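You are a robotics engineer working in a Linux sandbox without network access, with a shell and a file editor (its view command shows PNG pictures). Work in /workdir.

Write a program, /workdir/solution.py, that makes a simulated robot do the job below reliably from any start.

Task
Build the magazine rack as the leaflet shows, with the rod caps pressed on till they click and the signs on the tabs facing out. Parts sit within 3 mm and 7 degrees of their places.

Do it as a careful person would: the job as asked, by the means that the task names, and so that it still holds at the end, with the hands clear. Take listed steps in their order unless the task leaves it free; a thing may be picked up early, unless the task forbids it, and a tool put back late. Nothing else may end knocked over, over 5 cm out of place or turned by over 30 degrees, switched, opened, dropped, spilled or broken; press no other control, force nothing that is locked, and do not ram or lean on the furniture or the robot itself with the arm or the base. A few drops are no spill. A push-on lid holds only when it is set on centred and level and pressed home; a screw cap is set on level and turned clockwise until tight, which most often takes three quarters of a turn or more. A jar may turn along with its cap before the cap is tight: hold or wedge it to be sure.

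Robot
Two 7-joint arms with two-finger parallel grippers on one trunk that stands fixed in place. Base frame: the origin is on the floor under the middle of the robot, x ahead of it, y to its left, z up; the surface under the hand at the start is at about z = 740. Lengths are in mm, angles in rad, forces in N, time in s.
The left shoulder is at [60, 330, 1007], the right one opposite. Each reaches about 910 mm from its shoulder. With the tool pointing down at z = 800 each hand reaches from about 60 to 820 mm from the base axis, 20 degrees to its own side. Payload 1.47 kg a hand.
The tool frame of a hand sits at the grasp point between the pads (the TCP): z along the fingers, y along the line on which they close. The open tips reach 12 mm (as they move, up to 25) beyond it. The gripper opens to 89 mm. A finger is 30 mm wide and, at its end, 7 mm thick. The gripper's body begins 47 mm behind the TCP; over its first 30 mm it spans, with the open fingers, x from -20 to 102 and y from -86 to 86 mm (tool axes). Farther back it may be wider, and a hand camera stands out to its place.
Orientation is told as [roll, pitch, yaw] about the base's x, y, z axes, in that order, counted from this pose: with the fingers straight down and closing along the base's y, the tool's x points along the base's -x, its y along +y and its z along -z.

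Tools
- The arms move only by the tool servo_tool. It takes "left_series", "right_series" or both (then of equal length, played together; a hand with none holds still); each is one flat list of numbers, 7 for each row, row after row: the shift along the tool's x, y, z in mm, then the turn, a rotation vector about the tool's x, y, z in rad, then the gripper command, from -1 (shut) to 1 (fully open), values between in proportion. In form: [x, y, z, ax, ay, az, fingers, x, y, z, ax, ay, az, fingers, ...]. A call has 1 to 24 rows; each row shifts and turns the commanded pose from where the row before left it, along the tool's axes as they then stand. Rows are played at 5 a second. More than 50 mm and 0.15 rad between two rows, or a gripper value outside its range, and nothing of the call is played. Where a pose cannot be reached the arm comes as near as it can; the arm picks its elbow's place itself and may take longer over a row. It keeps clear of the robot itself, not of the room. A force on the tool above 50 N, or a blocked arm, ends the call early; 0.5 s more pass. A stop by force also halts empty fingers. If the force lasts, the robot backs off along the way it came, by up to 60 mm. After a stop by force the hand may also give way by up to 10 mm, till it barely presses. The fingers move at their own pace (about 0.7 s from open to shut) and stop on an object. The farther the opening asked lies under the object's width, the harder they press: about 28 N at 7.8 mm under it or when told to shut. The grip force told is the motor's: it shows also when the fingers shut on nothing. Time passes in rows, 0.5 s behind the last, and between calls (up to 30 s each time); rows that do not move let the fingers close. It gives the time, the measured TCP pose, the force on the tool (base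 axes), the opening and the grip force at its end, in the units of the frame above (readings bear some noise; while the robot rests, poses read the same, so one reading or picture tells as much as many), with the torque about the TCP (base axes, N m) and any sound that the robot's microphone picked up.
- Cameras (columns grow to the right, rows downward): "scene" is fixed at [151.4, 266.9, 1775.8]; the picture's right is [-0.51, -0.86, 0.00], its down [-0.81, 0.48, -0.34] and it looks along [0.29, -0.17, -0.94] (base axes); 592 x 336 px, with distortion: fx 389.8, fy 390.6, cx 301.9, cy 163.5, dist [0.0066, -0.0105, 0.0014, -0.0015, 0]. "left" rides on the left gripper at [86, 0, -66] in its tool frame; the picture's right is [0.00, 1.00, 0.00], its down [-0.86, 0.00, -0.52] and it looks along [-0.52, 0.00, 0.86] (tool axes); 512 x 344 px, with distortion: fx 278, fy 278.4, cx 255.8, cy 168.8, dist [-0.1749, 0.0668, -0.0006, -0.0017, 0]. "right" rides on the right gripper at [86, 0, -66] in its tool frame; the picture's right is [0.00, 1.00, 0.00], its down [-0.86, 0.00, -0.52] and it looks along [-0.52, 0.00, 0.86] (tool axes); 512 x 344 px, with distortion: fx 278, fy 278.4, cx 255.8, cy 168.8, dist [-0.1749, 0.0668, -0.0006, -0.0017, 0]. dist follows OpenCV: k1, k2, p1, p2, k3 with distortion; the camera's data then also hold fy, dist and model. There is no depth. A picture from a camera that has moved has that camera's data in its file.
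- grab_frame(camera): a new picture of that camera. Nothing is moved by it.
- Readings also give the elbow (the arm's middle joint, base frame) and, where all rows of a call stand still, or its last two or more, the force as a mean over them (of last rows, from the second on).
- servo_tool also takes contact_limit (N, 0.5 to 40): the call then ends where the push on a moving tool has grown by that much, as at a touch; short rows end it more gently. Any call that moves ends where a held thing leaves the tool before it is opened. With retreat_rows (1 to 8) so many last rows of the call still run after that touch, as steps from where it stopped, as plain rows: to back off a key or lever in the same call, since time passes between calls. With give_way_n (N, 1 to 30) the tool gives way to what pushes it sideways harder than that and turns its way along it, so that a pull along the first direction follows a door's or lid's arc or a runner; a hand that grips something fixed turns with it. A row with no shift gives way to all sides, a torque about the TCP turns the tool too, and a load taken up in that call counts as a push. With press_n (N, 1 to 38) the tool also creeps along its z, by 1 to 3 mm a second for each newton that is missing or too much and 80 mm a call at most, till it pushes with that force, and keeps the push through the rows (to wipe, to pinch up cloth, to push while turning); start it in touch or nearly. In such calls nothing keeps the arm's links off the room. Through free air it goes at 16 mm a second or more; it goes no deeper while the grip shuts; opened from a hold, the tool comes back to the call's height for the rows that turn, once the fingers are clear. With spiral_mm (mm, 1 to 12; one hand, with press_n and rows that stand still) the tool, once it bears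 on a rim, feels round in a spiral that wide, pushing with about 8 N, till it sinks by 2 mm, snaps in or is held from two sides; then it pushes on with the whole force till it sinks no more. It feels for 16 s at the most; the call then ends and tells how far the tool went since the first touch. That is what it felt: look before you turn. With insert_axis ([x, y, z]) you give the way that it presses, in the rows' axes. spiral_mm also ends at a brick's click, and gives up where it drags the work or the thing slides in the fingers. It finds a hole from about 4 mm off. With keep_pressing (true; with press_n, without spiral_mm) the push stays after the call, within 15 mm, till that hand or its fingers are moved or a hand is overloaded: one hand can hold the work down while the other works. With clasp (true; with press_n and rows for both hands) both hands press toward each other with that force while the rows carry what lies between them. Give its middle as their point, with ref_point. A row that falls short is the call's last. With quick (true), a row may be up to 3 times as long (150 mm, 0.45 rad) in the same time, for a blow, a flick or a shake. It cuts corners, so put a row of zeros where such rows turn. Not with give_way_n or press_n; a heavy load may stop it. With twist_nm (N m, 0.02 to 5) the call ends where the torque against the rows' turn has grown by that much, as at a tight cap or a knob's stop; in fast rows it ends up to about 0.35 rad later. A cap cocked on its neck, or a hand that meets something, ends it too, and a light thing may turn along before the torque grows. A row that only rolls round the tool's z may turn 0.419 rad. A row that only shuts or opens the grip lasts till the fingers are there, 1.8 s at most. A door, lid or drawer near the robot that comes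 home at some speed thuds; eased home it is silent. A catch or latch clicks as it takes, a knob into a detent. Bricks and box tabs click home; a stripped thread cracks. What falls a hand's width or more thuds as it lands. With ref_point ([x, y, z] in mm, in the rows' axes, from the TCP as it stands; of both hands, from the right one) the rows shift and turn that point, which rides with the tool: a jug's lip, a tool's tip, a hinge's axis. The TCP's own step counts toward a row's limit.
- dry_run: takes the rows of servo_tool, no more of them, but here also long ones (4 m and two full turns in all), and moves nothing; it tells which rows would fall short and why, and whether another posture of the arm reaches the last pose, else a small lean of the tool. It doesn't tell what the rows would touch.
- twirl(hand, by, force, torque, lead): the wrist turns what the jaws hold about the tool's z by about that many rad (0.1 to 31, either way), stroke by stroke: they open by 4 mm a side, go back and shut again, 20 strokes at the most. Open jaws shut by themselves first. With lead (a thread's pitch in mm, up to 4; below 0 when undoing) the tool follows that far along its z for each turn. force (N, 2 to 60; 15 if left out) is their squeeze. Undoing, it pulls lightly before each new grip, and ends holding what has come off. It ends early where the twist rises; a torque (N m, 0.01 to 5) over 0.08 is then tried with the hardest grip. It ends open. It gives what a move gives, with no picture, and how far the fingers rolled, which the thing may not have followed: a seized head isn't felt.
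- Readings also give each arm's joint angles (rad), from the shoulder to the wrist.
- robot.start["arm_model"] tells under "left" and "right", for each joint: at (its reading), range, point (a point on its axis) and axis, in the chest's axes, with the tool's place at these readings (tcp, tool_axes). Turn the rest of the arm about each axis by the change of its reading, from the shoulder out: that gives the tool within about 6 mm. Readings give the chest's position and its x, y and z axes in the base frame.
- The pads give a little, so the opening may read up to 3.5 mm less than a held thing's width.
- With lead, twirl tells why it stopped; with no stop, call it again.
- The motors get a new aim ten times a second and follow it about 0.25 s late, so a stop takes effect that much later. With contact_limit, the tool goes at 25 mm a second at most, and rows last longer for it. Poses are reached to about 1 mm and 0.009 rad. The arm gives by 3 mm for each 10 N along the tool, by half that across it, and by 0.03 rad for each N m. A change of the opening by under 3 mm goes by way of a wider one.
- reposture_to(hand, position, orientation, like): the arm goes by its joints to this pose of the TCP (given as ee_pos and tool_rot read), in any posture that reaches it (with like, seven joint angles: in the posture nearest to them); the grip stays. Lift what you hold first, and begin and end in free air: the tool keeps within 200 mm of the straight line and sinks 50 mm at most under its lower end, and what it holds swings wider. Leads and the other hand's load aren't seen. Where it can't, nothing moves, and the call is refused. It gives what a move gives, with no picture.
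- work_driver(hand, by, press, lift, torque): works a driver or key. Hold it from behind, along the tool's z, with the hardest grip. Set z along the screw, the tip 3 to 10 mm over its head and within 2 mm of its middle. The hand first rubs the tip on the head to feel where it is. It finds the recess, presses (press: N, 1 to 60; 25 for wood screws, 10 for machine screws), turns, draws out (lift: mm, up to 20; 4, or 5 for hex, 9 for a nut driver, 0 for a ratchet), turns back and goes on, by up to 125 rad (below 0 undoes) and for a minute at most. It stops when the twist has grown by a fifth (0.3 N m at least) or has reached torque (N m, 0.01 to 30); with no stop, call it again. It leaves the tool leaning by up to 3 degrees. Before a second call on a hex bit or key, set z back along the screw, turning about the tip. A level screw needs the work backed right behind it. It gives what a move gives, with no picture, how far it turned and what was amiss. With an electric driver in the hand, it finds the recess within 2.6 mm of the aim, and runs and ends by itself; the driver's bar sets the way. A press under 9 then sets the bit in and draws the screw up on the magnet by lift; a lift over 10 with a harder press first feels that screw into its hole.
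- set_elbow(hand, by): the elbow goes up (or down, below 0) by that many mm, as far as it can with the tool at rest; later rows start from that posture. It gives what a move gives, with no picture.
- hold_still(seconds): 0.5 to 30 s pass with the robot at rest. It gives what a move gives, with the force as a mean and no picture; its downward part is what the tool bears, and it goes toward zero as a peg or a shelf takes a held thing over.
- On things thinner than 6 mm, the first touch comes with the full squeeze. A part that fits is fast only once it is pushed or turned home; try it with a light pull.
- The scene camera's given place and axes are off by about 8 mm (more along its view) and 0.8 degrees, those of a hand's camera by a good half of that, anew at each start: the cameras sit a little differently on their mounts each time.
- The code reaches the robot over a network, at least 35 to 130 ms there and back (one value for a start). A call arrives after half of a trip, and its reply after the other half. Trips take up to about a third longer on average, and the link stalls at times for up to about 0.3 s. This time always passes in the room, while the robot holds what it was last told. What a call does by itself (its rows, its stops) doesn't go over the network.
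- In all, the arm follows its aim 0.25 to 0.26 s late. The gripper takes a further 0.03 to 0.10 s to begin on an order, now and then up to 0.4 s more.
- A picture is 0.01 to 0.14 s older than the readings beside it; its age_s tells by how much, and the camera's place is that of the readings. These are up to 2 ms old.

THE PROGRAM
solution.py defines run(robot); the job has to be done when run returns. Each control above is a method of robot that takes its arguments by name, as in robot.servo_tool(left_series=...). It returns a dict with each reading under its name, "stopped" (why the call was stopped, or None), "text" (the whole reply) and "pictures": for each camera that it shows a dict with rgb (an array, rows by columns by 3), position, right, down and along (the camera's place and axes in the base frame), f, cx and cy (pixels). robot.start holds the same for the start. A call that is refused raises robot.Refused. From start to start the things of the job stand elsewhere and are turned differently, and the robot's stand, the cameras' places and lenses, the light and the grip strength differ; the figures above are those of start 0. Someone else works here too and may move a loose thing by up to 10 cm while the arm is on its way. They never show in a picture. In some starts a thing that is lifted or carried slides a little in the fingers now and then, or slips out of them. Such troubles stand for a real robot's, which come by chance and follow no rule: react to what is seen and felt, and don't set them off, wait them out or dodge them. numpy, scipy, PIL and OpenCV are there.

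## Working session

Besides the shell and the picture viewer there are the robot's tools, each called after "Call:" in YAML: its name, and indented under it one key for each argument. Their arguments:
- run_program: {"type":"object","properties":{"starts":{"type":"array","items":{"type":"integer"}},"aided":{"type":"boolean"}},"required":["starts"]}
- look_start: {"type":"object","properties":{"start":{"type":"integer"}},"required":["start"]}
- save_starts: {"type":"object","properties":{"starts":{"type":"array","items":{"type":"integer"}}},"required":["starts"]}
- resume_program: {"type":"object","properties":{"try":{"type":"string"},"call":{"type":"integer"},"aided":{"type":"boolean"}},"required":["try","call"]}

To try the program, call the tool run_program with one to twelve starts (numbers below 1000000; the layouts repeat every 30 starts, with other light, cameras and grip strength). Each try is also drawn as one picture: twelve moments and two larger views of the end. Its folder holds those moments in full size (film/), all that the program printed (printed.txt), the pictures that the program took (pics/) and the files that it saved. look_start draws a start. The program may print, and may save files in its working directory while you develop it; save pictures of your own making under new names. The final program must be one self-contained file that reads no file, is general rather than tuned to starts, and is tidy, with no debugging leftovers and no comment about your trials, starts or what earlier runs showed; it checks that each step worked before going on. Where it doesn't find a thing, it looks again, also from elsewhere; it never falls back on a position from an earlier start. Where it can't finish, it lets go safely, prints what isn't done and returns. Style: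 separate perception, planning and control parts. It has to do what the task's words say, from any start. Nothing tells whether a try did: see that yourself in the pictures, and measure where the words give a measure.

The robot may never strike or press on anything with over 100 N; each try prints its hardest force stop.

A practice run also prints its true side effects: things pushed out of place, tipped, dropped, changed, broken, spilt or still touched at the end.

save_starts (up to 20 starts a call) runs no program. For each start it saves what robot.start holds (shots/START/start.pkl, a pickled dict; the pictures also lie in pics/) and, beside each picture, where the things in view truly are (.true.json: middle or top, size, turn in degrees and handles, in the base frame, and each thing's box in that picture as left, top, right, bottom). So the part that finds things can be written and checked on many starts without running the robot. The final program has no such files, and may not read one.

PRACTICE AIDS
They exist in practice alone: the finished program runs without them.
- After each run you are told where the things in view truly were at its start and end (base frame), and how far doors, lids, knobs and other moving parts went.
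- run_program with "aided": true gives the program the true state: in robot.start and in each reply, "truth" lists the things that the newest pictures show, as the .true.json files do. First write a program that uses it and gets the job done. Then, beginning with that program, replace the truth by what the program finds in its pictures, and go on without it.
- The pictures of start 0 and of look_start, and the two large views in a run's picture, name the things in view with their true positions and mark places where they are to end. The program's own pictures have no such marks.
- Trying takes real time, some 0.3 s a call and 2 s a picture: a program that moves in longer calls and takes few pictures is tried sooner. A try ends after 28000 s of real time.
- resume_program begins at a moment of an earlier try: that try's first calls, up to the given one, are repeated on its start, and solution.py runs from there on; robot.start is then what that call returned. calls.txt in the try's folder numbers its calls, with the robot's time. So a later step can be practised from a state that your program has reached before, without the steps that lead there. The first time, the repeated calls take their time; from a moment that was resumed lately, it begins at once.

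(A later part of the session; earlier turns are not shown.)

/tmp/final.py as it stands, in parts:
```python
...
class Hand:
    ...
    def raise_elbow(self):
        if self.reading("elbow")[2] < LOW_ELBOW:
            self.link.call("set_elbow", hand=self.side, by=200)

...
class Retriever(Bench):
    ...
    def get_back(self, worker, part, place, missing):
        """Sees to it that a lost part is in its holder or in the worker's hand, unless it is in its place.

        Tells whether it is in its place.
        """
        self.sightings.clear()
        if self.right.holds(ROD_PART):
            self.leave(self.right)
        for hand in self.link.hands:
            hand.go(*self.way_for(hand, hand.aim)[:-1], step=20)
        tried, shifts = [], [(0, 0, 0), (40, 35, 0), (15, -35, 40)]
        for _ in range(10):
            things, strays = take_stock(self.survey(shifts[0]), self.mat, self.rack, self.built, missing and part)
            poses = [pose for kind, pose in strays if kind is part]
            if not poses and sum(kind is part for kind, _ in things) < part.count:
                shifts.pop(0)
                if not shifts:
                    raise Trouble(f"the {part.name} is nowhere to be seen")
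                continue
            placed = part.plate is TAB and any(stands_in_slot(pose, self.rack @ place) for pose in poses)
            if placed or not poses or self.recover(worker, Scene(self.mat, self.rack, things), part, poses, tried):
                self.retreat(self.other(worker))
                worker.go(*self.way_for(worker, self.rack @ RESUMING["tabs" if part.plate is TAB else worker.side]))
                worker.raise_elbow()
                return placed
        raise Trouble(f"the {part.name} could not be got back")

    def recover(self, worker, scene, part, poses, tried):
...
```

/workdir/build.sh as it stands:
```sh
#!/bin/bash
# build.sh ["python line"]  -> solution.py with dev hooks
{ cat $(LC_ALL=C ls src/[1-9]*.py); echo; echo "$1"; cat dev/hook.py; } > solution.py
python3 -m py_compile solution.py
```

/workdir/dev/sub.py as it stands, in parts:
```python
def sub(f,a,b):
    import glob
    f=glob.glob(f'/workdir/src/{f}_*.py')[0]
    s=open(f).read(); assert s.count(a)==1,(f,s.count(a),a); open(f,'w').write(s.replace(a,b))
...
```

```bash
cd /workdir; cat > /tmp/e.py <<'EOF'
exec(open('dev/sub.py').read())
sub('7','''                worker.raise_elbow()
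                return placed
        raise''','''                worker.raise_elbow()
                return placed
            missing = False
        raise''')
EOF
python3 /tmp/e.py; python3 dev/final.py /tmp/final.py; ./build.sh "import warnings; warnings.filterwarnings('ignore','Gimbal')"; cat src/5b_rescue.py
```

```text
used once: [] | leftovers: [] 2602 lines
# ---------------------------------------------------------------------------------------------
# Planning: getting back a part that is out of its place
# ---------------------------------------------------------------------------------------------

STANDOFF = 45.0                    # from so far a hand comes along its fingers
SHOVE_RUN_UP = 9.0                 # the fingers come down so far before an edge that they are to push
FREE_HEIGHT = 175.0                # nothing stands higher over the base
ARM_LENGTH = 635.0                 # from the shoulder to the wrist, which lies
WRIST_BACK, WRIST_ASIDE = 247.0, 76.0      # so far behind the TCP and beside the tool's axis
RETREATS = {"left": tool_at((400, 600, TABLE_Z + 340), 180), "right": tool_at((450, -600, TABLE_Z + 340), 90)}
SURVEYS = {side: [viewpoint((-30, y, 0), 380, 180, 70) if k % 2 else viewpoint((-40, y, 0), 400, 180, 90)
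                  for k, y in enumerate(ys)]
           for side, ys in (("left", range(420, -61, -80)), ("right", range(-140, -381, -80)))}
FRONT_SURVEY = [viewpoint((-125, y, 0), 320, 0, 72) for y in range(-350, 71, 70)]


def balls(low, high, radius):
    """Balls (x, y, z, radius) that fill a box."""
    centres = filled(np.add(low, radius), np.subtract(high, radius), 1.3 * radius)
    return np.c_[centres, np.full(len(centres), radius)]


@cache
def hand_balls(gap):
    """The fingers, the gripper's body, its camera and the wrist, in the tool's frame."""
    tip, half = tip_reach(gap), gap / 2
    finger = np.concatenate([balls((-15.5, half, tip - 16), (15.5, half + 6.5, tip), 3.25),
                             balls((-15.5, half, tip - 46), (15.5, half + 12.5, tip - 12), 6.25),
                             balls((-18, half, tip - 66), (18, half + 28, tip - 42), 11),
                             balls((-18, half, tip - 90), (18, half + 50, tip - 58), 14)])
    return np.concatenate([finger, finger * (1, -1, 1, 1),
                           balls((-31, -55, -160), (38, 55, -43), 15), balls((-60, -22, -127), (-20, 22, -80), 14),
                           balls((25, -25, -133), (113, 25, -55), 16), balls((-62, -62, -400), (62, 62, -160), 62)])


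def hand_at(tool, gap):
    hand = hand_balls(round(gap))
    return np.c_[tool @ hand[:, :3], hand[:, 3]]


def attitude_of(side, tool):
    """A tool's tilt from the vertical, its heading as the wrist must count it, and the wrist's turn."""
    axis = tool.axes[:, 2]
    tilt = unit(np.cross(axis, UP)) * np.arccos(np.clip(-axis[2], -1, 1))
    heading = Pose(axes=rotation(-tilt) @ tool.axes @ FINGERS_DOWN.axes).yaw
    dx, dy, _ = tool.p - 200 * axis - SHOULDERS[side]
    azimuth = np.degrees(np.arctan2(dy, dx))
    wrist = (heading - azimuth) % 360
    return tilt, azimuth + wrist, wrist - 180


def wrist_allows(side, tool):
    return abs(attitude_of(side, tool)[2]) < 160


def within_reach(side, tool):
    """A pose, drawn level toward the shoulder if the arm is too short for it."""
    for _ in range(40):
        wrist = tool @ Pose((0, 0, -WRIST_BACK))
        x, y, z = wrist.inv() @ SHOULDERS[side]
        if np.hypot(np.hypot(x, y) - WRIST_ASIDE, z) < ARM_LENGTH:
            break
        tool = tool.shifted(5 * unit((SHOULDERS[side] - wrist.p) * (1, 1, 0)))
    return tool


def high_way(side, start, end, load, floor):
    """Poses up from the start and on to over the end, with the hand and the points of its load above a floor."""
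    first, last = (np.r_[tool.p, *attitude_of(side, tool)[:2]] for tool in (start, end))
    way = []
    for values in np.linspace(first, last, 9):
        tool = Pose(values[:3], rotation(values[3:6])) @ tool_at((0, 0, 0), values[6])
        hand = hand_at(tool, 40)
        lowest = np.r_[hand[:, 2] - hand[:, 3], (tool @ load)[:, 2]].min()
        way.append(tool.shifted(max(0.0, floor - lowest) * UP))
    rise = between(start, way[0], 1 + int(distance(start, way[0]) / 60))
    return [within_reach(side, tool) for tool in rise + way[1:-1]] + way[-1:]


class Pick(NamedTuple):
    """A way to take a part: the tool in the part's frame as it comes and once it has shut."""
    tool: Pose
    grasp: Pose
    width: float
    opening: float
    cost: float = 0.0
    grounded: bool = False         # whether the finger tips go down to what the part lies on
    scoop: float = 0.0             # the angle (rad) at which the fingers come to a board,
    depth: float = 0.0             # and how far it is to reach in between them

    def admits(self, gap):
        """Whether fingers that have shut to this gap can have the part, and nothing else, between them."""
        wedged = (self.width + (self.depth + 8) * np.sin(self.scoop)) / np.cos(self.scoop)
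        return self.width - PAD_GIVE < gap < min(wedged + 4, self.opening - 2)

    def depth_at(self, gap):
        """How far a scooped board does reach in, by the gap at which it has wedged the fingers."""
        return ((gap + PAD_GIVE) * np.cos(self.scoop) - self.width) / np.sin(self.scoop)


def usual_picks(part):
    """The usual grasp, also higher up or less open. A tab may be taken from farther in front."""
    swivels = product((0, 8, 16), (0, 4)) if part.plate is TAB else [(0, 0)]
    lifts, openings = (0, 3, 6) if part.plate else (0, 2), (part.opening, part.width + 7)
    for symmetry, lift, opening, (swivel, aside) in product(part.symmetries, lifts, openings, swivels):
        grasp = symmetry @ part.grasp @ at(aside, 0, tip_reach(0), pitch=-swivel) @ at(z=-tip_reach(0) - lift)
        yield Pick(grasp, grasp, part.width, opening, (lift + swivel + aside) / 6 + (opening < part.opening) - 1)


@cache
def rim_picks(plate, scoops=(0, -12, 12, -25, 25, -38, 38, -50, 50), bites=(BOARD_DEPTH, 13.5, 8), plays=(8, 3)):
    """Pads on both faces of a board. One that lies flat is scooped: the fingers come at an angle to it."""
    spots = [spot for x in (0, -45, 45, -80, 80, -112, 112) for spot in ((x, plate.top_at(x), 0), (x, 0, 180))]
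    spots += [(side * plate.length / 2, z, side * 90) for side in (-1, 1) for z in (25, 45, 65, 85, 105)]
    half, picks = plate.thickness / 2, []
    for (x, z, inward), flip in product(spots, (180, 0)):
        lever = np.hypot(x, z - plate.height / 2)
        for slant in (0, -25, 25, -50, 50) + (-60, 60, -70, 70) * (abs(inward) == 90):
            rim = at(x, 0, z, pitch=inward + slant) @ tool_at((0, 0, 0), flip)
            askew, square = abs(np.sin(np.radians(slant))), np.cos(np.radians(slant))
            for scoop, bite, play in product(np.radians(scoops), bites, plays):
                sine, cosine, depth = abs(np.sin(scoop)), np.cos(scoop), (bite - 12 * askew) / square
                near = half * cosine + play + 15 * askew / square * sine
                far = (half + play + (depth + 15 * askew / square) * sine) / cosine
                shift = (0, np.sign(scoop) * (far - near) / 2, depth - tip_reach(near + far))
                cost = 3 * abs(scoop) + (BOARD_DEPTH - bite) / 5 + abs(slant) / 40 + (8 - play) / 4 + lever / 80
                if near + far < 70 and (sine < 0.5 or depth > 9 and askew < 0.5):
                    picks.append(Pick(rim.nudged((0, 0, 0, scoop, 0, 0)) @ Pose(shift),
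                                      rim @ Pose((0, 0, depth - tip_reach(0))), plate.thickness, near + far, cost,
                                      scoop=abs(scoop), depth=depth))
    return picks


def flat_picks(plate):
    """Pads on two opposite edges of a small plate that lies flat, with a corner of each down to the ground."""
    for face, turn, corner, lean, flip in product((0, 180), (0, 90, 180, 270), (-6, 5, 15), (0, 15, 30), (0, 180)):
        width = plate.height if turn % 180 else plate.length
        flat = at(z=plate.height / 2, yaw=face) @ at(roll=-90) @ at(yaw=turn + 90)
        pads = flat @ at(corner, 0, 0.6 - plate.thickness / 2, pitch=lean) @ at(x=-15)
        grasp = pads @ pinch((0, 0, 0), flip, 0, width, 0)
        yield Pick(grasp, grasp, width, width + 13, lean / 10 + (corner != 15) / 2, grounded=True)


def round_picks(part):
    """A rod by its shaft; a cap from any side or from either end."""
    if part is ROD_PART:
        width = 2 * ROD_SHAFT[0][1]
        grasps = [pinch((0, y, 0), 90, lean, width, 4) for y in (45, 70, 95, 120) for lean in (0, 25)]
    else:
        width, end = part.width, part.middle[1]
        grasps = [*(pinch(part.middle, yaw, 0, width, 4) for yaw in (0, 90, 180)),
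                  *(at(y=end, roll=roll) @ pinch(end * UP, 0, 0, width, 12) for roll in (90, -90))]
    return [Pick(turn @ grasp, turn @ grasp, width, width + play, 2 / play)
            for turn, grasp, play in product(ROLLED, grasps, (16, 8))]


def picks_of(part):
    others = rim_picks(part.plate) if part.is_board else flat_picks(TAB) if part.plate else round_picks(part)
    return [*usual_picks(part), *others]


def drawing_out(rack, rod, tool):
    """The tool's way that levels a rod about the first board's hole, if it has got there, and draws it out."""
    local = rack.inv() @ rod
    outside = (rod_place(1).p[1] - local.p[1]) / max(local.axes[1, 1], 0.01)
    pivot = rod @ (0, min(outside, ROD_LENGTH), 0)
    if min(np.linalg.norm(pivot - rack @ rod_place(end).p) for end in (-1, 1)) > 20:
        return []
    level = Pose(pivot, rotation(np.cross(rod.axes[:, 1], rack.axes[:, 1]))) @ tool.shifted(-pivot)
    return [level, level.shifted((outside - ROD_LENGTH - 30) * rack.axes[:, 1])]


def setting_down(part, held, mat):
    """The tool's attitude in which a load is let go.

    A plate has its top toward the robot as far as the wrist allows, a cap comes to lie on its side,
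    and a rod is in line with its rests.
    """
    if part.plate:
        return min((tool_at((0, 0, 0), yaw) for yaw in (180, 135, 225, 100, 260)),
                   key=lambda tool: round((tool @ held).axes[0, 2], 1))
    if part.name == CAP_PART.name:
        return min((tool_at((0, 0, 0), 270, lean) for lean in (0, 30, 58)),
                   key=lambda tool: round(abs((tool @ held).axes[2, 1]), 1))
    return min((Pose(axes=(mat @ turn @ held.inv()).axes) for turn in ROLLED), key=lambda tool: tool.axes[2, 2])


def hoisting(part, pose, tool, pick):
    """The tool's way up that turns a board, if it lies low, into line with the fingers while its foot stays put."""
    aligned = tool @ pick.grasp.inv()
    turn = rotvec_of(aligned.axes @ pose.axes.T)
    arm = tool @ (0, 0, tip_reach(0)) - pose @ part.core[(aligned @ part.core)[:, 2].argmin()]
    arc = [tool.shifted(rotation(share * turn) @ arm - arm) for share in np.linspace(0.2, 1, 5)]
    return arc if pick.scoop and abs(pose.axes[2, 1]) > 0.7 and arc[-1].p[2] > tool.p[2] + 20 else []


def swings_free(scene, part, pose, pick):
    """Whether a scooped board can turn into line with the fingers without meeting another."""
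    tool = pose @ pick.tool
    core = [tool, *hoisting(part, pose, tool, pick)][-1] @ pick.grasp.inv() @ part.core[::7]
    return all(abs(giving_way(plate, place, core)) < 0.06 for plate, place in scene.boards if place is not pose)


def as_picked(part, pick):
    """The part as it is held after a pick. A board may have turned far between the pads."""
    return part._replace(grasp=pick.grasp, width=pick.width, opening=pick.opening,
                         turns=span(45, 1.5), play=(2, 1.5, 2, 1, 1, 1))


def usual_hold(part, grasp):
    """The part's pose in the tool's frame if the grasp is much like its usual one, else None."""
    for symmetry in part.symmetries:
        usual = symmetry @ part.grasp
        step = usual.step_to(grasp)
        if distance(usual, grasp) < 16 and (np.abs(step[3:]) < (0.1, 0.3 if part.plate is TAB else 0.1, 0.1)).all():
            return grasp.inv() @ symmetry
    return None


def hands_apart(first, second, margin):
    """Whether two hands can hold a part at once, both from above."""
    if not 35 < angle_between(first.grasp.axes[:, 2], second.grasp.axes[:, 2]) < 160:
        return False
    one, other = (np.r_[hand_at(pick.grasp, pick.opening), hand_at(pick.grasp, pick.width)] for pick in (first, second))
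    return (distance_matrix(one[:, :3], other[:, :3]) - one[:, 3:] - other[:, 3]).min() > margin


def final_takes(part, pick):
    """The usual grasps in which the other hand can take a part over."""
    grasps = [symmetry @ part.grasp @ at(z=-2 if part.is_board else -4) for symmetry in part.symmetries]
    takes = [Pick(grasp, grasp, part.width, 40 if part.is_board else 46) for grasp in grasps]
    return [take for take in takes if part.plate and hands_apart(pick, take, 12 if part.is_board else 5)]


def passing_takes(part, pick):
    """The grasps in which the other hand can take a board over so as to give it back in the usual one."""
    def awkwardness(take):
        angles = [angle_between(take.grasp.axes[:, 2], other.axes[:, 2]) for other in (pick.grasp, part.grasp)]
        return take.cost + sum(abs(angle - 70) for angle in angles) / 30

    takes = sorted(rim_picks(part.plate, (0,), (BOARD_DEPTH + 2,), (17,)) if part.is_board else (), key=awkwardness)
    return islice((take for take in takes if hands_apart(pick, take, 12) and final_takes(part, take)), 6)


def meeting_place(left_grasp, right_grasp, point, yaw):
    """The pose of a part that both hands hold from above, each from its own side."""
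    left, right = left_grasp.axes[:, 2], right_grasp.axes[:, 2]
    y, z = unit(right - left), -unit(left + right)
    return at(*point, yaw=yaw) @ Pose((left_grasp.p + right_grasp.p) / 2, np.c_[np.cross(y, z), y, z]).inv()


def room_to_come(scene, tool, gap):
    """The least room that a hand has on its way down and then along its fingers, to take one part alone."""
    before = tool @ Pose((0, 0, -STANDOFF))
    room = np.inf
    for pose in chain((tool @ Pose((0, 0, -back)) for back in (3, 12, 26)),
                      (before.shifted(height * UP) for height in range(0, 150, 20))):
        room = min(room, scene.clearance(hand_at(pose, gap)))
        if room < 1:
            return 0
    return room if scene.count_between(tool, gap) < 2 else 0


def passing_cost(part, pick, side, worker):
    """What it takes to get a part from this grasp into the worker's usual one."""
    if side == worker:
        return 0 if usual_hold(part, pick.grasp) else 3 if part.is_board else 9
    return 1.5 if final_takes(part, pick) else 9 if part.plate is TAB else np.inf


def ranked_picks(scene, part, poses, worker):
    """The ways to take a stray part, as (side of the hand, the part's pose, pick); the easiest come first."""
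    queue = []
    for pose, pick in product(poses, picks_of(part)):
        tilt = np.arccos(np.clip(-pose.axes[2] @ pick.tool.axes[:, 2], -1, 1))
        if tilt < 1.4:
            heappush(queue, (pick.cost + 1.3 * tilt + tilt ** 2, len(queue), "", pose, pick))
    while queue:
        cost, number, side, pose, pick = heappop(queue)
        if side:
            note('   option', round(cost, 1))
            yield side, pose, pick
            continue
        room = room_to_come(scene, pose @ pick.tool, pick.opening)
        if room > 1 and (not pick.scoop or swings_free(scene, part, pose, pick)):
            for side in SHOULDERS:
                strain = (attitude_of(side, pose @ pick.tool)[2] / 140) ** 4
                extra = max(0.0, 5 - room) / 2 + strain + passing_cost(part, pick, side, worker)
                if wrist_allows(side, pose @ pick.tool) and extra < np.inf:
                    heappush(queue, (cost + extra, number, side, pose, pick))


def shove_starts(pose, spots, way):
    """Poses of the shut fingers before the spots of a board's edge; with a lean, their tips lead."""
    heading = np.degrees(np.arctan2(way[1], way[0]))
    depth = 1.2 if abs(pose.axes[2, 1]) > 0.9 else 8
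    return [at(*(pose @ spot), yaw=heading) @ at(-SHOVE_RUN_UP - 8, aside, pitch=-lean)
            @ pinch((0, 0, 0), turn, 0, 0, depth)
            for lean, spot, aside, turn in product((0, 25), spots, (0, -10, 10), (90, -90))]


def shoves(scene, part, pose):
    """The ways to push a board along by an edge, as (its shift, the tool's free ways); the shortest come first."""
    plate, others = part.plate, scene.changed(pose)
    edges = [((-side, 0, 0), [(side * plate.length / 2, 0, z) for z in (65, 45, 85, 105)]) for side in (1, -1)]
    edges += [(UP, [(0, 0, 0)]), (-UP, [(0, 0, plate.height)])]
    for length, (inward, spots) in product((40, 60, 85), edges):
        way = unit(pose.axes @ inward * (1, 1, 0))
        shift, run = length * way, (length + SHOVE_RUN_UP) * way
        if abs(pose.axes[2] @ inward) < 0.3 and others.has_room_for(pose.shifted(shift) @ part.core[::7]):
            yield shift, [(start, start.shifted(run)) for start in shove_starts(pose, spots, way)
                          if room_to_come(scene, start @ at(z=2), 0) > 1 and
                          all(room_to_come(others, start.shifted(share * run), 0) > 1 for share in (0.3, 0.6, 1))]


def is_near(tool, others, shift, turn):
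    return any(distance(tool, other) < shift and np.abs(tool.axes - other.axes).max() < turn for other in others)
```

```bash
cd /workdir; cat dev/hook.py; cat dev/k.sh; cat dev/mksurv.py
```

```text
# ===== development hooks =====
import pickle as _pk, sys as _sys
np.set_printoptions(precision=2, suppress=True, linewidth=200)
def P6(p): return np.r_[p.p, Rotation.from_matrix(p.axes).as_euler('xyz', degrees=True)].round(2)
_LOG = []
class _Spy:
    def __init__(s, r):
        s.old = []; s._r = r; s.start = r.start; s.Refused = r.Refused; s.f = open('trace.txt', 'w')
        if 'FROM' in globals():
            _LOG.extend(_pk.load(open(f'/workdir/runs/{FROM[0]}/log.pk', 'rb'))[:FROM[1] + 1]); s.start = {}
            for o in _LOG:
                if not isinstance(o[2], str): s.start.update(o[2])
        else: _LOG.append(('start', {}, s.start))
    def __getattr__(s, n):
        def call(**k):
            if len(_LOG) < len(s.old):
                o = s.old[len(_LOG)]; assert o[0] == n, ('replay differs', len(_LOG), o[0], n)
                _LOG.append(o)
                if isinstance(o[2], str): raise s.Refused(o[2])
                return o[2]
            try: rep = getattr(s._r, n)(**k)
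            except s.Refused as e:
                _LOG.append((n, k, str(e))); print(len(_LOG) - 1, n, 'REFUSED', e, file=s.f, flush=True); raise
            _LOG.append((n, k, rep))
            hs = [h for h in ('left', 'right') if h + '_series' in k or k.get('hand') == h]
            o = {a: b for a, b in k.items() if 'series' not in a and a not in ('position', 'orientation', 'like', 'hand')}
            line = f"{len(_LOG)-1} {n[:5]} {o or ''}"
            for h in hs:
                if h + '_ee_pos' in rep:
                    line += f" t{rep['time_s']} {h[0]} n{len(k.get(h+'_series',[]))//7} {rep[h+'_ee_pos']} {np.degrees(rep[h+'_tool_rot']).round(1)} F{rep[h+'_wrist_force']} T{rep[h+'_torque']} g{rep[h+'_finger_gap']} e{rep[h+'_elbow'][2]:.0f}"
            ex = [l for l in rep.get('text', '').split('\n') if not l.startswith(('left_', 'right_', 'chest', 'time_s', 'taken', 'left joints', 'right joints'))]
            print(line, *ex, file=s.f, flush=True)
            return rep
        return call
def note(*a):
    print(f'[{len(_LOG)-1}]', *a, file=_NOTES, flush=True)
_NOTES = open('notes.txt', 'w') if 'OFFLINE' not in globals() else _sys.stdout
_run = run
def run(robot):
    try: _run(_Spy(robot))
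    finally: _pk.dump(_LOG, open('log.pk', 'wb'))
def dev_steps(b):
    steps = b.steps()
    if 'ONLY' in globals(): steps = [s for s in steps if any(k in s[0] for k in ONLY)]
    if 'FROM' not in globals(): return steps
    rd = {}; V = []
    for n, k, r in _LOG:
        if isinstance(r, str): continue
        rd.update(r)
        if n == 'grab_frame' and len(V) < 10:
            h = k['camera']; V.append(View(r['pictures'][h], getattr(b, h).camera, at(*rd[h+'_ee_pos'], *np.degrees(rd[h+'_tool_rot'])) @ FINGERS_DOWN, rd[h+'_finger_gap']))
    b.rack = calibrate(V, find_base(V[0]).pose).pose
    b.mat = b.rack @ at(z=-20)
    for h in (b.left, b.right): h.camera.grey = grey_of_mat([v for v in V if v.camera is h.camera], b.mat)
    k = [s.name for s in steps].index(FROM[2])
    b.built = [(s.part, s.place) for s in steps[:k] if s.part]
    if any(p.plate is TAB for p, _ in b.built) or (len(FROM) > 3 and 'tab' in FROM[2]): b.tab_hand = b.left if b.rack.p[1] < 135 else b.right
    for h in (b.left, b.right): h.opening = 0 if h.reading('finger_force') > 10 else h.gap
    if 'EXTRA' in globals(): return [Step('extra', lambda: EXTRA(b))]
    if len(FROM) > 3:
        first = steps[k]; once = []
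        def act():
            if not once: once.append(1); raise Lost('resumed')
            first.action()
        steps[k] = first._replace(action=act)
    return steps[k:]
if 'DROP' in globals():
    import random as _random
    _play = Link.play; _D = {}
    def _dplay(self, moves, **o):
        if not _D: _D.update(r=_random.Random(str(self.robot.start['pictures']['left']['position']) + str(DROP.get('seed', 0))), loads={})
        for hand, stations in moves.items():
            if hand.load and hand.load.home and not hand.opening and any(k in hand.load.part.name for k in DROP['parts']):
                if hand.load not in _D['loads']:
                    _D['loads'][hand.load] = _D['r'].randint(*DROP['rows']) if _D['r'].random() < DROP['p'] else -1
                k = _D['loads'][hand.load]
                if k >= 0:
                    _D['loads'][hand.load] -= len(stations)
                    if k < len(stations):
                        _play(self, {hand: stations[:k + 1]}, **o)
                        note('DROP', hand.load.part.name, P6(hand.load_pose))
                        g = 2 * (hand.load.part.width + 6) / FULL_GAP - 1
                        self.call('servo_tool', **{hand.side + '_series': [0, 0, 0, 0, 0, 0, g] * 3})
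                        hand.check_load(f'({hand.side} hand): the held thing left')
        return _play(self, moves, **o)
    Link.play = _dplay
for r in "$@"; do echo "## $r"; grep -v -e fork -e cand -e 'stray ' -e option -e carried -e '\] base' -e peck -e '\] wall' -e '\] level' -e 'survey base' -e '\] close' -e '\] grip' -e 'cal ' -e reversal runs/$r/notes.txt | cut -c1-${W:-180}; done
# python3 dev/mksurv.py run... : caches the surveys of runs
exec(open('/workdir/dev/off.py').read())
import re
from multiprocessing import Pool
def one(run):
    log,V,rack,mat=calibrated_grey(run); N=open(f'runs/{run}/notes.txt').read().split('\n'); step=None; out=[]; R=rack; last=0
    for l in N:
        m=re.match(r'\[(\d+)\] (.*)',l)
        if not m: continue
        c,t=int(m[1]),m[2]
        if t.startswith('====='): step=t[6:]
        ks=None
        if t.startswith('survey base'):
            ks=[k for k in sorted(V) if k<=c][-(18 if 'tab' in step else 11):]
        if t.startswith('LOST'): ks=[k for k in sorted(V) if k>c]
        if ks:
            vs=[V[k] for k in ks]
            for v in vs: v._slopes={}; v.rgb=v.rgb.astype(np.float16)
            pickle.dump((vs,rack,mat,step),open(f'dev/surv/{run}_{c}.pk','wb')); out.append(f'{run}_{c} {step} {len(vs)}')
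    return out
for o in Pool(2).map(one,sys.argv[1:]): print(*o,sep='; ')
```

```bash
cd /workdir; W=150 dev/k.sh 052_start14 | sed -n '/near rod/,$p' | head -30; ./build.sh "import warnings; warnings.filterwarnings('ignore','Gimbal'); ONLY=('base','divider','end board','rod','cap'); FROM=('052_start14',312,'near rod',1)"; sed -n 310,314p runs/052_start14/trace.txt | cut -c1-200
```

```text
[179] ===== near rod
[192] DROP rod [ 314.12 -183.43  844.66    0.05    0.16    0.08]
[195] Looking again, since the rod has left the fingers
[236] strays [('rod', [-54.65, -295.93, 11.38, -1.98, -5.04, 7.24])]
[238] pick right grasp [ 0. 45. 21.  0.  0. 90.] open 24 scoop 0 axis [ 0.09 -0.02 -1.  ] at [ -62. -251.   31.]
[246] pick in False [-0.49  0.56  0.28 -0.04 -0.09 -0.02] [-0.2, 0.0, 0.0]
[249] pick shut 8.1 [0.0, 0.6, -0.1]
[249] draw out []
[250] pick lifted 30 False 8.1 [0.4, -0.9, -0.1] [0.0, 0.04, 0.01]
[295] strays []
[309] DROP rod [ 507.47 -236.54  798.32    0.18   -0.1     0.13]
[312] Looking again, since the rod has left the fingers
[355] strays []
[385] Looking again, since the rod could not be taken from its holder
[427] strays [('rod', [50.88, -349.59, 18.87, -0.01, 1.95, 0.01]), ('rod', [86.65, -347.64, 11.8, -2.18, 14.95, -6.93])]
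[429] pick right grasp [ 0. 45. 21.  0.  0. 90.] open 24 scoop 0 axis [-0.03 -0.   -1.  ] at [  52. -305.   40.]
[437] pick in False [-0.16  0.5  -0.34  0.06  0.21  0.15] [-0.2, 0.5, -0.1]
[440] pick shut 8.3 [-0.8, 0.4, 0.2]
[440] draw out []
[441] pick lifted 30 False 8.3 [-0.7, -0.1, 0.0] [-0.02, -0.02, 0.02]
[487] strays [('rod', [49.8, -349.01, 18.75, -0.21, -13.68, -0.0]), ('rod', [86.61, -347.9, 11.59, -2.03, -10.27, -5.96])]
[489] pick right grasp [ 5. 70. 20. 15.  0. 90.] open 24 scoop 0 axis [-0.02 -0.   -1.  ] at [  50. -279.   39.]
[497] pick in False [-0.7   0.7  -0.2  -0.28  0.08 -0.03] [0.2, 0.1, -0.9]
[500] pick shut 8.1 [0.0, -0.4, 2.4]
[500] draw out []
[501] pick lifted 30 False 8.1 [0.2, -0.1, 0.5] [0.0, -0.05, 0.01]
[545] strays [('rod', [49.85, -349.7, 19.44, -0.24, 11.9, -0.15]), ('rod', [86.49, -347.61, 12.44, -2.37, 10.0, -6.81])]
[547] pick right grasp [ -5.  95.  20. -15.   0.  90.] open 24 scoop 0 axis [ 0.05 -0.   -1.  ] at [  49. -255.   40.]
[555] pick in False [ 1.02 -0.24  0.23 -0.28  0.16  0.08] [0.0, -0.2, 0.2]
[558] pick shut 8.0 [-0.5, 0.3, -1.0]
310 servo  t469.3 r n3 [507.6, -261.8, 813.8] [  0.  -25.1  90.2] F[-0.3, -0.1, 0.2] T[0.02, 0.02, 0.02] g28.0 e1283
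311 servo  t470.5 r n2 [507.6, -261.8, 813.8] [  0.  -25.1  90.2] F[0.7, -1.3, -0.3] T[0.01, 0.02, 0.01] g40.2 e1283
312 servo  t471.5 r n2 [507.6, -261.8, 813.8] [  0.  -25.1  90.2] F[0.6, 0.0, -0.3] T[0.04, 0.02, 0.0] g40.2 e1283
313 servo  t472.3 l n1 [413.5, 340.7, 1057.7] [ -0.1   0.  179.9] F[-0.2, -0.1, 0.5] T[0.02, 0.03, 0.03] g88.8 e1293
314 servo  t474.7 r n9 [506.6, -261.2, 971.4] [  0.  -25.1  90.1] F[0.0, 0.1, 0.1] T[0.02, 0.01, 0.01] g40.2 e1300
```

Call:
resume_program:
  try: "052_start14"
  call: 312

```text
start 14: the program ran to its end; ended at 916 s after 291 calls; force stops 0; side effects: none; picture: runs/053_start14/film.png
truly, at the start (base frame, mm): end board middle [415.0, 417.0, 829.0], turned -90.0 degrees; divider middle [415.0, 465.0, 811.0], turned -90.0 degrees; divider middle [415.0, 369.0, 811.0], turned -90.0 degrees; divider middle [415.0, 273.0, 811.0], turned -90.0 degrees; end board middle [415.0, 321.0, 829.0], turned -90.0 degrees; tie rod middle [466.0, -155.0, 767.0], turned 0.0 degrees; tie rod middle [536.0, -155.0, 767.0], turned 0.0 degrees; season tab middle [305.0, -181.0, 769.0], turned -90.0 degrees; season tab middle [305.0, -55.0, 769.0], turned -90.0 degrees; season tab middle [305.0, -244.0, 769.0], turned -90.0 degrees; season tab middle [305.0, -118.0, 769.0], turned -90.0 degrees; rod cap middle [390.0, -109.0, 760.0], turned -90.0 degrees; rod cap middle [390.0, -189.0, 760.0], turned -90.0 degrees; rack base middle [415.0, 110.0, 759.0], turned -90.0 degrees; rack project board middle [415.0, 110.0, 754.0], turned -90.0 degrees; rack leaflet middle [778.0, 128.0, 873.0], turned -108.0 degrees
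truly, at the end (base frame, mm): end board middle [427.0, 26.0, 839.0], turned -90.0 degrees; divider middle [427.0, 68.0, 821.0], turned -90.0 degrees; divider middle [427.0, 152.0, 821.0], turned -90.0 degrees; divider middle [427.0, 110.0, 821.0], turned -90.0 degrees; end board middle [427.0, 194.0, 839.0], turned -90.0 degrees; tie rod middle [539.0, 108.0, 843.0], turned 0.0 degrees; tie rod middle [315.0, 108.0, 843.0], turned 0.0 degrees; season tab middle [307.0, -181.0, 769.0], turned -90.0 degrees; season tab middle [305.0, -55.0, 769.0], turned -90.0 degrees; season tab middle [305.0, -244.0, 769.0], turned -90.0 degrees; season tab middle [305.0, -118.0, 769.0], turned -90.0 degrees; rod cap middle [315.0, 211.0, 843.0], turned 179.0 degrees; rod cap middle [539.0, 211.0, 843.0], turned 180.0 degrees; rack base middle [415.0, 110.0, 759.0], turned -90.0 degrees; rack project board middle [415.0, 110.0, 754.0], turned -90.0 degrees; rack leaflet middle [778.0, 128.0, 873.0], turned -108.0 degrees
Looking again, since resumed.
The rack is built.
```

```bash
cd /workdir; cp -r src dev/src_v10; ./build.sh "import warnings; warnings.filterwarnings('ignore','Gimbal'); DROP=dict(parts=('tab',),p=0.35,rows=(1,30),seed=2)"
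```

```text
(no output)
```

Call:
run_program:
  starts: [1,3,7,10,23,27]

```text
start 1: the program ran to its end; ended at 697 s after 469 calls; force stops 0; side effects: none; picture: runs/054_start1/film.png
truly, at the start (base frame, mm): end board middle [415.0, 517.0, 829.0], turned -90.0 degrees; divider middle [415.0, 565.0, 811.0], turned -90.0 degrees; divider middle [415.0, 469.0, 811.0], turned -90.0 degrees; divider middle [415.0, 373.0, 811.0], turned -90.0 degrees; end board middle [415.0, 421.0, 829.0], turned -90.0 degrees; tie rod middle [465.0, -55.0, 767.0], turned 0.0 degrees; tie rod middle [535.0, -55.0, 767.0], turned 0.0 degrees; season tab middle [305.0, -81.0, 769.0], turned -90.0 degrees; season tab middle [305.0, 45.0, 769.0], turned -90.0 degrees; season tab middle [305.0, -144.0, 769.0], turned -90.0 degrees; season tab middle [305.0, -18.0, 769.0], turned -90.0 degrees; rod cap middle [390.0, -9.0, 760.0], turned -90.0 degrees; rod cap middle [390.0, -89.0, 760.0], turned -90.0 degrees; rack base middle [415.0, 210.0, 759.0], turned -90.0 degrees; rack leaflet middle [762.0, 327.0, 873.0], turned -101.0 degrees; rack project board middle [415.0, 210.0, 754.0], turned -90.0 degrees
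truly, at the end (base frame, mm): end board middle [427.0, 294.0, 839.0], turned -90.0 degrees; divider middle [427.0, 168.0, 821.0], turned -90.0 degrees; divider middle [427.0, 252.0, 821.0], turned -90.0 degrees; divider middle [427.0, 210.0, 821.0], turned -90.0 degrees; end board middle [427.0, 126.0, 839.0], turned -90.0 degrees; tie rod middle [539.0, 208.0, 843.0], turned 0.0 degrees; tie rod middle [315.0, 206.0, 843.0], turned 0.0 degrees; season tab middle [281.0, 273.0, 779.0], turned -90.0 degrees; season tab middle [299.0, 231.0, 771.0], turned -88.0 degrees; season tab middle [305.0, -144.0, 769.0], turned -90.0 degrees; season tab middle [305.0, -18.0, 769.0], turned -90.0 degrees; rod cap middle [315.0, 309.0, 843.0], turned 1.0 degrees
Looking again, since the pink tab has left the fingers.
Stopped at: pink tab, since the pink tab lies where the fingers cannot get at it.
Not done: pink tab, yellow tab, blue tab

start 3: the program ran to its end; ended at 632 s after 428 calls; force stops 0; side effects: none; picture: runs/054_start3/film.png
truly, at the start (base frame, mm): end board middle [465.0, 367.0, 829.0], turned -90.0 degrees; divider middle [465.0, 415.0, 811.0], turned -90.0 degrees; divider middle [465.0, 319.0, 811.0], turned -90.0 degrees; divider middle [465.0, 223.0, 811.0], turned -90.0 degrees; end board middle [465.0, 271.0, 829.0], turned -90.0 degrees; tie rod middle [516.0, -205.0, 767.0], turned 0.0 degrees; tie rod middle [586.0, -205.0, 767.0], turned 0.0 degrees; season tab middle [355.0, -231.0, 769.0], turned -90.0 degrees; season tab middle [355.0, -105.0, 769.0], turned -90.0 degrees; season tab middle [355.0, -294.0, 769.0], turned -90.0 degrees; season tab middle [355.0, -168.0, 769.0], turned -90.0 degrees; rod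 cap middle [440.0, -159.0, 760.0], turned -90.0 degrees; rod cap middle [440.0, -239.0, 760.0], turned -90.0 degrees; rack base middle [465.0, 60.0, 759.0], turned -90.0 degrees; rack project board middle [465.0, 60.0, 754.0], turned -90.0 degrees; rack leaflet middle [784.0, 187.0, 873.0], turned -93.0 degrees
truly, at the end (base frame, mm): end board middle [477.0, 144.0, 839.0], turned -90.0 degrees; divider middle [477.0, 18.0, 821.0], turned -90.0 degrees; divider middle [477.0, 102.0, 821.0], turned -90.0 degrees; divider middle [477.0, 60.0, 821.0], turned -90.0 degrees; end board middle [477.0, -24.0, 839.0], turned -90.0 degrees; tie rod middle [589.0, 58.0, 843.0], turned -180.0 degrees; tie rod middle [365.0, 58.0, 843.0], turned 0.0 degrees; season tab middle [331.0, 123.0, 779.0], turned -90.0 degrees; season tab middle [328.0, -82.0, 769.0], turned -90.0 degrees; season tab middle [355.0, -294.0, 769.0], turned -90.0 degrees; season tab middle [355.0, -168.0, 769.0], turned -90.0 degrees; rod cap middle [589.0, 161.0, 843.0], turned 1.0 degrees; rod cap middle [365.0, 161.0, 843.0], turned 180.0 degrees; rack base middle [465.0, 60.0, 759.0], turned -90.0 degrees; rack project board middle [465.0, 60.0, 754.0], turned -90.0 degrees
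Looking again, since the pink tab has left the fingers.
Stopped at: pink tab, since the left hand did not get through: out of reach.
Not done: pink tab, yellow tab, blue tab

start 7: the program ran to its end; ended at 994 s after 643 calls; force stops 0; side effects: none; picture: runs/054_start7/film.png
truly, at the start (base frame, mm): end board middle [415.0, 367.0, 829.0], turned -90.0 degrees; divider middle [415.0, 415.0, 811.0], turned -90.0 degrees; divider middle [415.0, 319.0, 811.0], turned -90.0 degrees; divider middle [415.0, 223.0, 811.0], turned -90.0 degrees; end board middle [415.0, 271.0, 829.0], turned -90.0 degrees; tie rod middle [466.0, -205.0, 767.0], turned 0.0 degrees; tie rod middle [536.0, -205.0, 767.0], turned 0.0 degrees; season tab middle [305.0, -231.0, 769.0], turned -90.0 degrees; season tab middle [305.0, -105.0, 769.0], turned -90.0 degrees; season tab middle [305.0, -294.0, 769.0], turned -90.0 degrees; season tab middle [305.0, -168.0, 769.0], turned -90.0 degrees; rod cap middle [390.0, -159.0, 760.0], turned -90.0 degrees; rod cap middle [390.0, -239.0, 760.0], turned -90.0 degrees; rack base middle [415.0, 60.0, 759.0], turned -90.0 degrees; rack project board middle [415.0, 60.0, 754.0], turned -90.0 degrees; rack leaflet middle [744.0, 147.0, 873.0], turned -90.0 degrees
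truly, at the end (base frame, mm): end board middle [427.0, -24.0, 839.0], turned -90.0 degrees; divider middle [427.0, 18.0, 821.0], turned -90.0 degrees; divider middle [426.0, 60.0, 821.0], turned -90.0 degrees; divider middle [426.0, 102.0, 821.0], turned -90.0 degrees; end board middle [426.0, 144.0, 839.0], turned -90.0 degrees; tie rod middle [538.0, 58.0, 843.0], turned 0.0 degrees; tie rod middle [315.0, 58.0, 843.0], turned 0.0 degrees; season tab middle [276.0, -161.0, 769.0], turned -89.0 degrees; season tab middle [305.0, -105.0, 769.0], turned -90.0 degrees; season tab middle [305.0, -294.0, 769.0], turned -90.0 degrees; season tab middle [305.0, -168.0, 769.0], turned -90.0 degrees; rod cap middle [315.0, 161.0, 843.0], turned 170.0 degrees; teal shorts middle [463.0, 855.0, 758.0], its own corners (two of the hem, then the upper outer ends) [[408.0, 864.0, 741.0], [504.0, 871.0, 741.0], [578.0, 864.0, 742.0], [508.0, 829.0, 741.0]], the middle of its top edge [582.0, 803.0, 746.0], 41% lying open; orange t-shirt middle [710.0, 674.0, 762.0], its own corners (two of the hem, then the upper outer ends) [[686.0, 724.0, 743.0], [716.0, 670.0, 742.0], [648.0, 641.0, 741.0], [825.0, 717.0, 742.0]], the middle of its top edge [745.0, 628.0, 742.0], 22% lying open
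Looking again, since the divider has left the fingers.
Looking again, since the green tab has left the fingers.
Stopped at: green tab, since the green tab lies where the fingers cannot get at it.
Not done: green tab, pink tab, yellow tab, blue tab

start 10: the program ran to its end; ended at 717 s after 487 calls; force stops 0; side effects: none; picture: runs/054_start10/film.png
truly, at the start (base frame, mm): end board middle [515.0, 367.0, 829.0], turned -90.0 degrees; divider middle [515.0, 415.0, 811.0], turned -90.0 degrees; divider middle [515.0, 319.0, 811.0], turned -90.0 degrees; divider middle [515.0, 223.0, 811.0], turned -90.0 degrees; end board middle [515.0, 271.0, 829.0], turned -90.0 degrees; tie rod middle [566.0, -205.0, 767.0], turned 0.0 degrees; tie rod middle [636.0, -205.0, 767.0], turned 0.0 degrees; season tab middle [405.0, -231.0, 769.0], turned -90.0 degrees; season tab middle [405.0, -105.0, 769.0], turned -90.0 degrees; season tab middle [405.0, -294.0, 769.0], turned -90.0 degrees; season tab middle [405.0, -168.0, 769.0], turned -90.0 degrees; rod cap middle [490.0, -159.0, 760.0], turned -90.0 degrees; rod cap middle [490.0, -239.0, 760.0], turned -90.0 degrees; rack base middle [515.0, 60.0, 759.0], turned -90.0 degrees; rack project board middle [515.0, 60.0, 754.0], turned -90.0 degrees
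truly, at the end (base frame, mm): end board middle [526.0, 144.0, 839.0], turned -90.0 degrees; divider middle [527.0, 60.0, 821.0], turned -90.0 degrees; divider middle [526.0, 102.0, 821.0], turned -90.0 degrees; divider middle [526.0, 18.0, 821.0], turned -90.0 degrees; end board middle [526.0, -24.0, 839.0], turned -90.0 degrees; tie rod middle [638.0, 58.0, 843.0], turned 0.0 degrees; tie rod middle [414.0, 57.0, 843.0], turned 0.0 degrees; season tab middle [381.0, 123.0, 779.0], turned -90.0 degrees; season tab middle [381.0, 81.0, 779.0], turned -90.0 degrees; season tab middle [381.0, 39.0, 779.0], turned -90.0 degrees; season tab middle [403.0, -174.0, 769.0], turned -90.0 degrees; rod cap middle [414.0, 160.0, 843.0], turned 180.0 degrees; rod cap middle [639.0, 161.0, 843.0], turned 179.0 degrees; rack base middle [515.0, 60.0, 759.0], turned -90.0 degrees; rack project board middle [515.0, 60.0, 754.0], turned -90.0 degrees
Looking again, since the blue tab has left the fingers.
Stopped at: blue tab, since the left hand did not get through: out of reach.
Not done: blue tab

start 23: the program ran to its end; ended at 786 s after 524 calls; force stops 0; side effects: none; picture: runs/054_start23/film.png
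truly, at the start (base frame, mm): end board middle [465.0, 317.0, 829.0], turned -90.0 degrees; divider middle [465.0, 365.0, 811.0], turned -90.0 degrees; divider middle [465.0, 269.0, 811.0], turned -90.0 degrees; divider middle [465.0, 173.0, 811.0], turned -90.0 degrees; end board middle [465.0, 221.0, 829.0], turned -90.0 degrees; tie rod middle [516.0, -255.0, 767.0], turned 0.0 degrees; tie rod middle [586.0, -255.0, 767.0], turned 0.0 degrees; season tab middle [355.0, -281.0, 769.0], turned -90.0 degrees; season tab middle [355.0, -155.0, 769.0], turned -90.0 degrees; season tab middle [355.0, -344.0, 769.0], turned -90.0 degrees; season tab middle [355.0, -218.0, 769.0], turned -90.0 degrees; rod cap middle [440.0, -209.0, 760.0], turned -90.0 degrees; rod cap middle [440.0, -289.0, 760.0], turned -90.0 degrees; rack base middle [465.0, 10.0, 759.0], turned -90.0 degrees; rack project board middle [465.0, 10.0, 754.0], turned -90.0 degrees; rack leaflet middle [787.0, 20.0, 873.0], turned -99.0 degrees
truly, at the end (base frame, mm): end board middle [477.0, 94.0, 839.0], turned -90.0 degrees; divider middle [477.0, -32.0, 821.0], turned -90.0 degrees; divider middle [477.0, 10.0, 821.0], turned -90.0 degrees; divider middle [477.0, 52.0, 821.0], turned -90.0 degrees; end board middle [477.0, -74.0, 839.0], turned -90.0 degrees; tie rod middle [589.0, 8.0, 843.0], turned 0.0 degrees; tie rod middle [365.0, 7.0, 843.0], turned 0.0 degrees; season tab middle [331.0, 73.0, 779.0], turned -90.0 degrees; season tab middle [331.0, 31.0, 779.0], turned -90.0 degrees; season tab middle [331.0, -11.0, 779.0], turned -90.0 degrees; season tab middle [326.0, -52.0, 789.0], turned -91.0 degrees; rod cap middle [365.0, 110.0, 843.0], turned 178.0 degrees; rack base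 middle [465.0, 10.0, 759.0], turned -90.0 degrees; rack project board middle [465.0, 10.0, 754.0], turned -90.0 degrees
Looking again, since the blue tab has left the fingers.
Stopped at: blue tab, since the left hand did not get through: out of reach.
Not done: blue tab

start 27: the program ran to its end; ended at 947 s after 636 calls; force stops 0; side effects: none; picture: runs/054_start27/film.png
truly, at the start (base frame, mm): end board middle [515.0, 467.0, 829.0], turned -90.0 degrees; divider middle [515.0, 515.0, 811.0], turned -90.0 degrees; divider middle [515.0, 419.0, 811.0], turned -90.0 degrees; divider middle [515.0, 323.0, 811.0], turned -90.0 degrees; end board middle [515.0, 371.0, 829.0], turned -90.0 degrees; tie rod middle [565.0, -105.0, 767.0], turned 0.0 degrees; tie rod middle [635.0, -105.0, 767.0], turned 0.0 degrees; season tab middle [405.0, -131.0, 769.0], turned -90.0 degrees; season tab middle [405.0, -5.0, 769.0], turned -90.0 degrees; season tab middle [405.0, -194.0, 769.0], turned -90.0 degrees; season tab middle [405.0, -68.0, 769.0], turned -90.0 degrees; rod cap middle [490.0, -59.0, 760.0], turned -90.0 degrees; rod cap middle [490.0, -139.0, 760.0], turned -90.0 degrees; rack base middle [515.0, 160.0, 759.0], turned -90.0 degrees; rack project board middle [515.0, 160.0, 754.0], turned -90.0 degrees
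truly, at the end (base frame, mm): end board middle [527.0, 244.0, 839.0], turned -90.0 degrees; divider middle [527.0, 118.0, 821.0], turned -90.0 degrees; divider middle [527.0, 202.0, 821.0], turned -90.0 degrees; divider middle [527.0, 160.0, 821.0], turned -90.0 degrees; end board middle [526.0, 76.0, 839.0], turned -90.0 degrees; tie rod middle [639.0, 157.0, 843.0], turned 0.0 degrees; tie rod middle [414.0, 157.0, 843.0], turned 0.0 degrees; season tab middle [381.0, 223.0, 779.0], turned -90.0 degrees; season tab middle [381.0, 181.0, 779.0], turned -90.0 degrees; season tab middle [381.0, 139.0, 779.0], turned -90.0 degrees; season tab middle [381.0, 97.0, 779.0], turned -90.0 degrees; rod cap middle [414.0, 260.0, 843.0], turned 179.0 degrees; rod cap middle [639.0, 260.0, 843.0], turned 179.0 degrees; rack base middle [515.0, 160.0, 759.0], turned -90.0 degrees; rack project board middle [515.0, 160.0, 754.0], turned -90.0 degrees
Looking again, since the yellow tab has left the fingers.
Looking again, since the blue tab has left the fingers.
The rack is built.
```

```bash
cd /workdir; for r in 1 3 7 10 23 27; do W=170 dev/k.sh 054_start$r | awk '/^##/{print} /DROP/{f=1} f' | grep -v -e '=====' -e pressed -e '\] held' | head -14; done; for r in 3 10 23; do tail -6 runs/054_start$r/trace.txt | cut -c1-260; echo; done
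```

```text
## 054_start1
[398] DROP pink tab [280.09 232.92 772.01  -0.04 -12.78  90.14]
[401] Looking again, since the pink tab has left the fingers
[465]    sign 0.055
[465] strays [('pink tab', [-135.22, 20.14, 22.06, 89.96, -0.01, 91.61])]
[467] beyond 0
[467] Stopped at: pink tab, since the pink tab lies where the fingers cannot get at it.
## 054_start3
[365] DROP pink tab [328.16 -81.66 805.26   0.09   0.22  90.06]
[368] Looking again, since the pink tab has left the fingers
[425]    sign 0.007
[425] strays [('pink tab', [-136.97, -141.51, 40.38, 179.95, 0.06, -89.85])]
[426] Stopped at: pink tab, since the left hand did not get through: out of reach.
## 054_start7
[566] DROP green tab [ 276.11 -160.99  806.8     0.1    -0.11   90.25]
[569] Looking again, since the green tab has left the fingers
[636]    sign 0.088
[636] strays [('green tab', [-138.99, -220.66, 41.79, 179.81, -0.65, -88.48])]
[641] beyond 4
[641] Stopped at: green tab, since the green tab lies where the fingers cannot get at it.
## 054_start10
## 054_start23
[478] DROP blue tab [326.59 -52.08 806.75   0.12   0.11  90.09]
[481] Looking again, since the blue tab has left the fingers
[522] Stopped at: blue tab, since the left hand did not get through: out of reach.
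## 054_start27
[415] DROP yellow tab [379.46 114.24 804.25  -0.12   0.11  90.2 ]
[418] Looking again, since the yellow tab has left the fingers
[480]    sign 0.082
[480] strays [('yellow tab', [-137.16, -46.52, 21.56, -0.37, 1.21, 90.22])]
[483] pick right grasp [ -0.   7.  43.   0. -13. -90.] open 48 scoop 0 axis [ 0.23 -0.02 -0.97] at [-144.  -46.   64.]
[492] pick in False [ 0.37  0.26  0.2   0.19 -0.01 -0.09] [-0.5, -0.7, 0.2]
[495] pick shut 32.2 [-0.1, 0.5, -0.8]
[496] pick lifted 30 False 32.2 [0.8, 0.2, -0.6] [0.01, 0.05, -0.01]
[535] DROP blue tab [382.45 100.04 773.59   0.14 -13.08  89.74]
[538] Looking again, since the blue tab has left the fingers
[600]    sign 0.072
[600] strays [('blue tab', [-133.65, -56.02, 17.79, -0.67, -23.13, 91.18])]
[603] pick right grasp [ -0.   7.  43.   0. -13. -90.] open 48 scoop 0 axis [ 0.23  0.39 -0.89] at [-140.  -73.   57.]
423 dry_r  left hand would fall short: row 1 (row 1: joint 4 at its end (1 is at the shoulder); short by 322.0 mm and 0.0 rad; another posture of the arm reaches the last pose)
424 set_e {'by': 200} t620.9 l n0 [310.8, -281.3, 988.5] [ 0.1 13.   1.5] F[-0.7, 0.3, 0.0] T[0.0, 0.0, 0.0] g88.7 e1105 left hand out of reach, approached as far as the arm can: row 1
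425 dry_r  left hand would fall short: row 1 (row 1: joint 4 at its end (1 is at the shoulder); short by 392.0 mm and 0.0 rad; another posture of the arm reaches the last pose)
426 servo  t629.8 l n24 [302.0, -263.2, 988.7] [ 0.4 13.2  1.7] F[-0.4, 1.1, -0.1] T[-0.02, 0.0, -0.01] g88.7 e1043 left hand out of reach, approached as far as the arm can: row 1 (row 1: joint 4 at its end (1 is at the shoulder); short by 4.0 mm and 0.0 rad)
427 servo  t630.9 l n1 [301.7, -263.2, 989.1] [ 0.5 13.3  1.6] F[0.0, 0.0, 0.6] T[-0.02, -0.03, 0.0] g88.7 e1045
428 servo  t631.7 r n1 [450.3, -600.1, 1080.2] [ 0.  -0.1 90. ] F[0.9, -0.7, 0.8] T[-0.02, -0.01, 0.01] g88.4 e1302

482 servo  t705.7 r n6 [541.6, -318.9, 1045.2] [  -0.1   11.  -179.9] F[-0.6, -0.1, -0.3] T[0.0, -0.02, 0.01] g88.2 e1304
483 grab_ {'camera': 'right'}
484 servo  t709.6 r n16 [450.0, -598.5, 1080.1] [ 0.1 -0.2 89.7] F[-0.2, 1.7, -0.6] T[-0.03, 0.0, 0.01] g88.2 e1300
485 servo  t715.5 l n24 [360.2, -252.2, 991.8] [ 1.4 12.4  7.6] F[-0.3, -0.8, -0.6] T[0.0, -0.02, 0.01] g88.2 e1112 left hand out of reach, approached as far as the arm can: row 24 (row 24: the arm is stretched; short by 39.0 mm and 0.14 rad)
486 servo  t716.5 l n1 [360.2, -252.1, 991.6] [ 1.4 12.4  7.6] F[0.7, 0.4, -0.6] T[-0.05, -0.01, -0.01] g88.2 e1112
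487 servo  t717.4 r n1 [450.0, -598.6, 1080.1] [ 0.1 -0.2 89.8] F[-0.4, 1.1, 0.5] T[-0.01, 0.02, -0.01] g88.2 e1300

519 servo  t774.4 r n6 [493.9, -369.2, 1044.3] [ -0.1  10.9 180. ] F[0.3, -0.1, 1.1] T[-0.03, 0.0, 0.01] g88.7 e1301
520 grab_ {'camera': 'right'}
521 servo  t778.3 r n16 [448.2, -601.3, 1080.2] [-0.1 -0.1 90. ] F[0.4, -0.2, 0.7] T[0.0, -0.03, -0.03] g88.7 e1301
522 servo  t783.6 l n24 [317.6, -275.8, 994.3] [ 2.5 12.1 12.7] F[0.1, -0.5, -0.4] T[0.0, 0.04, -0.03] g88.8 e1112 left hand out of reach, approached as far as the arm can: row 23 (row 23: the arm is stretched; short by 25.0 mm and 0.087 rad)
523 servo  t784.7 l n1 [317.8, -275.8, 995.0] [ 2.5 12.1 12.8] F[0.6, -0.4, 0.9] T[0.01, 0.02, 0.0] g88.8 e1112
524 servo  t785.5 r n1 [448.5, -600.9, 1079.8] [-0.1 -0.1 90.1] F[-0.1, 0.0, 0.1] T[0.02, 0.0, -0.04] g88.7 e1301
```

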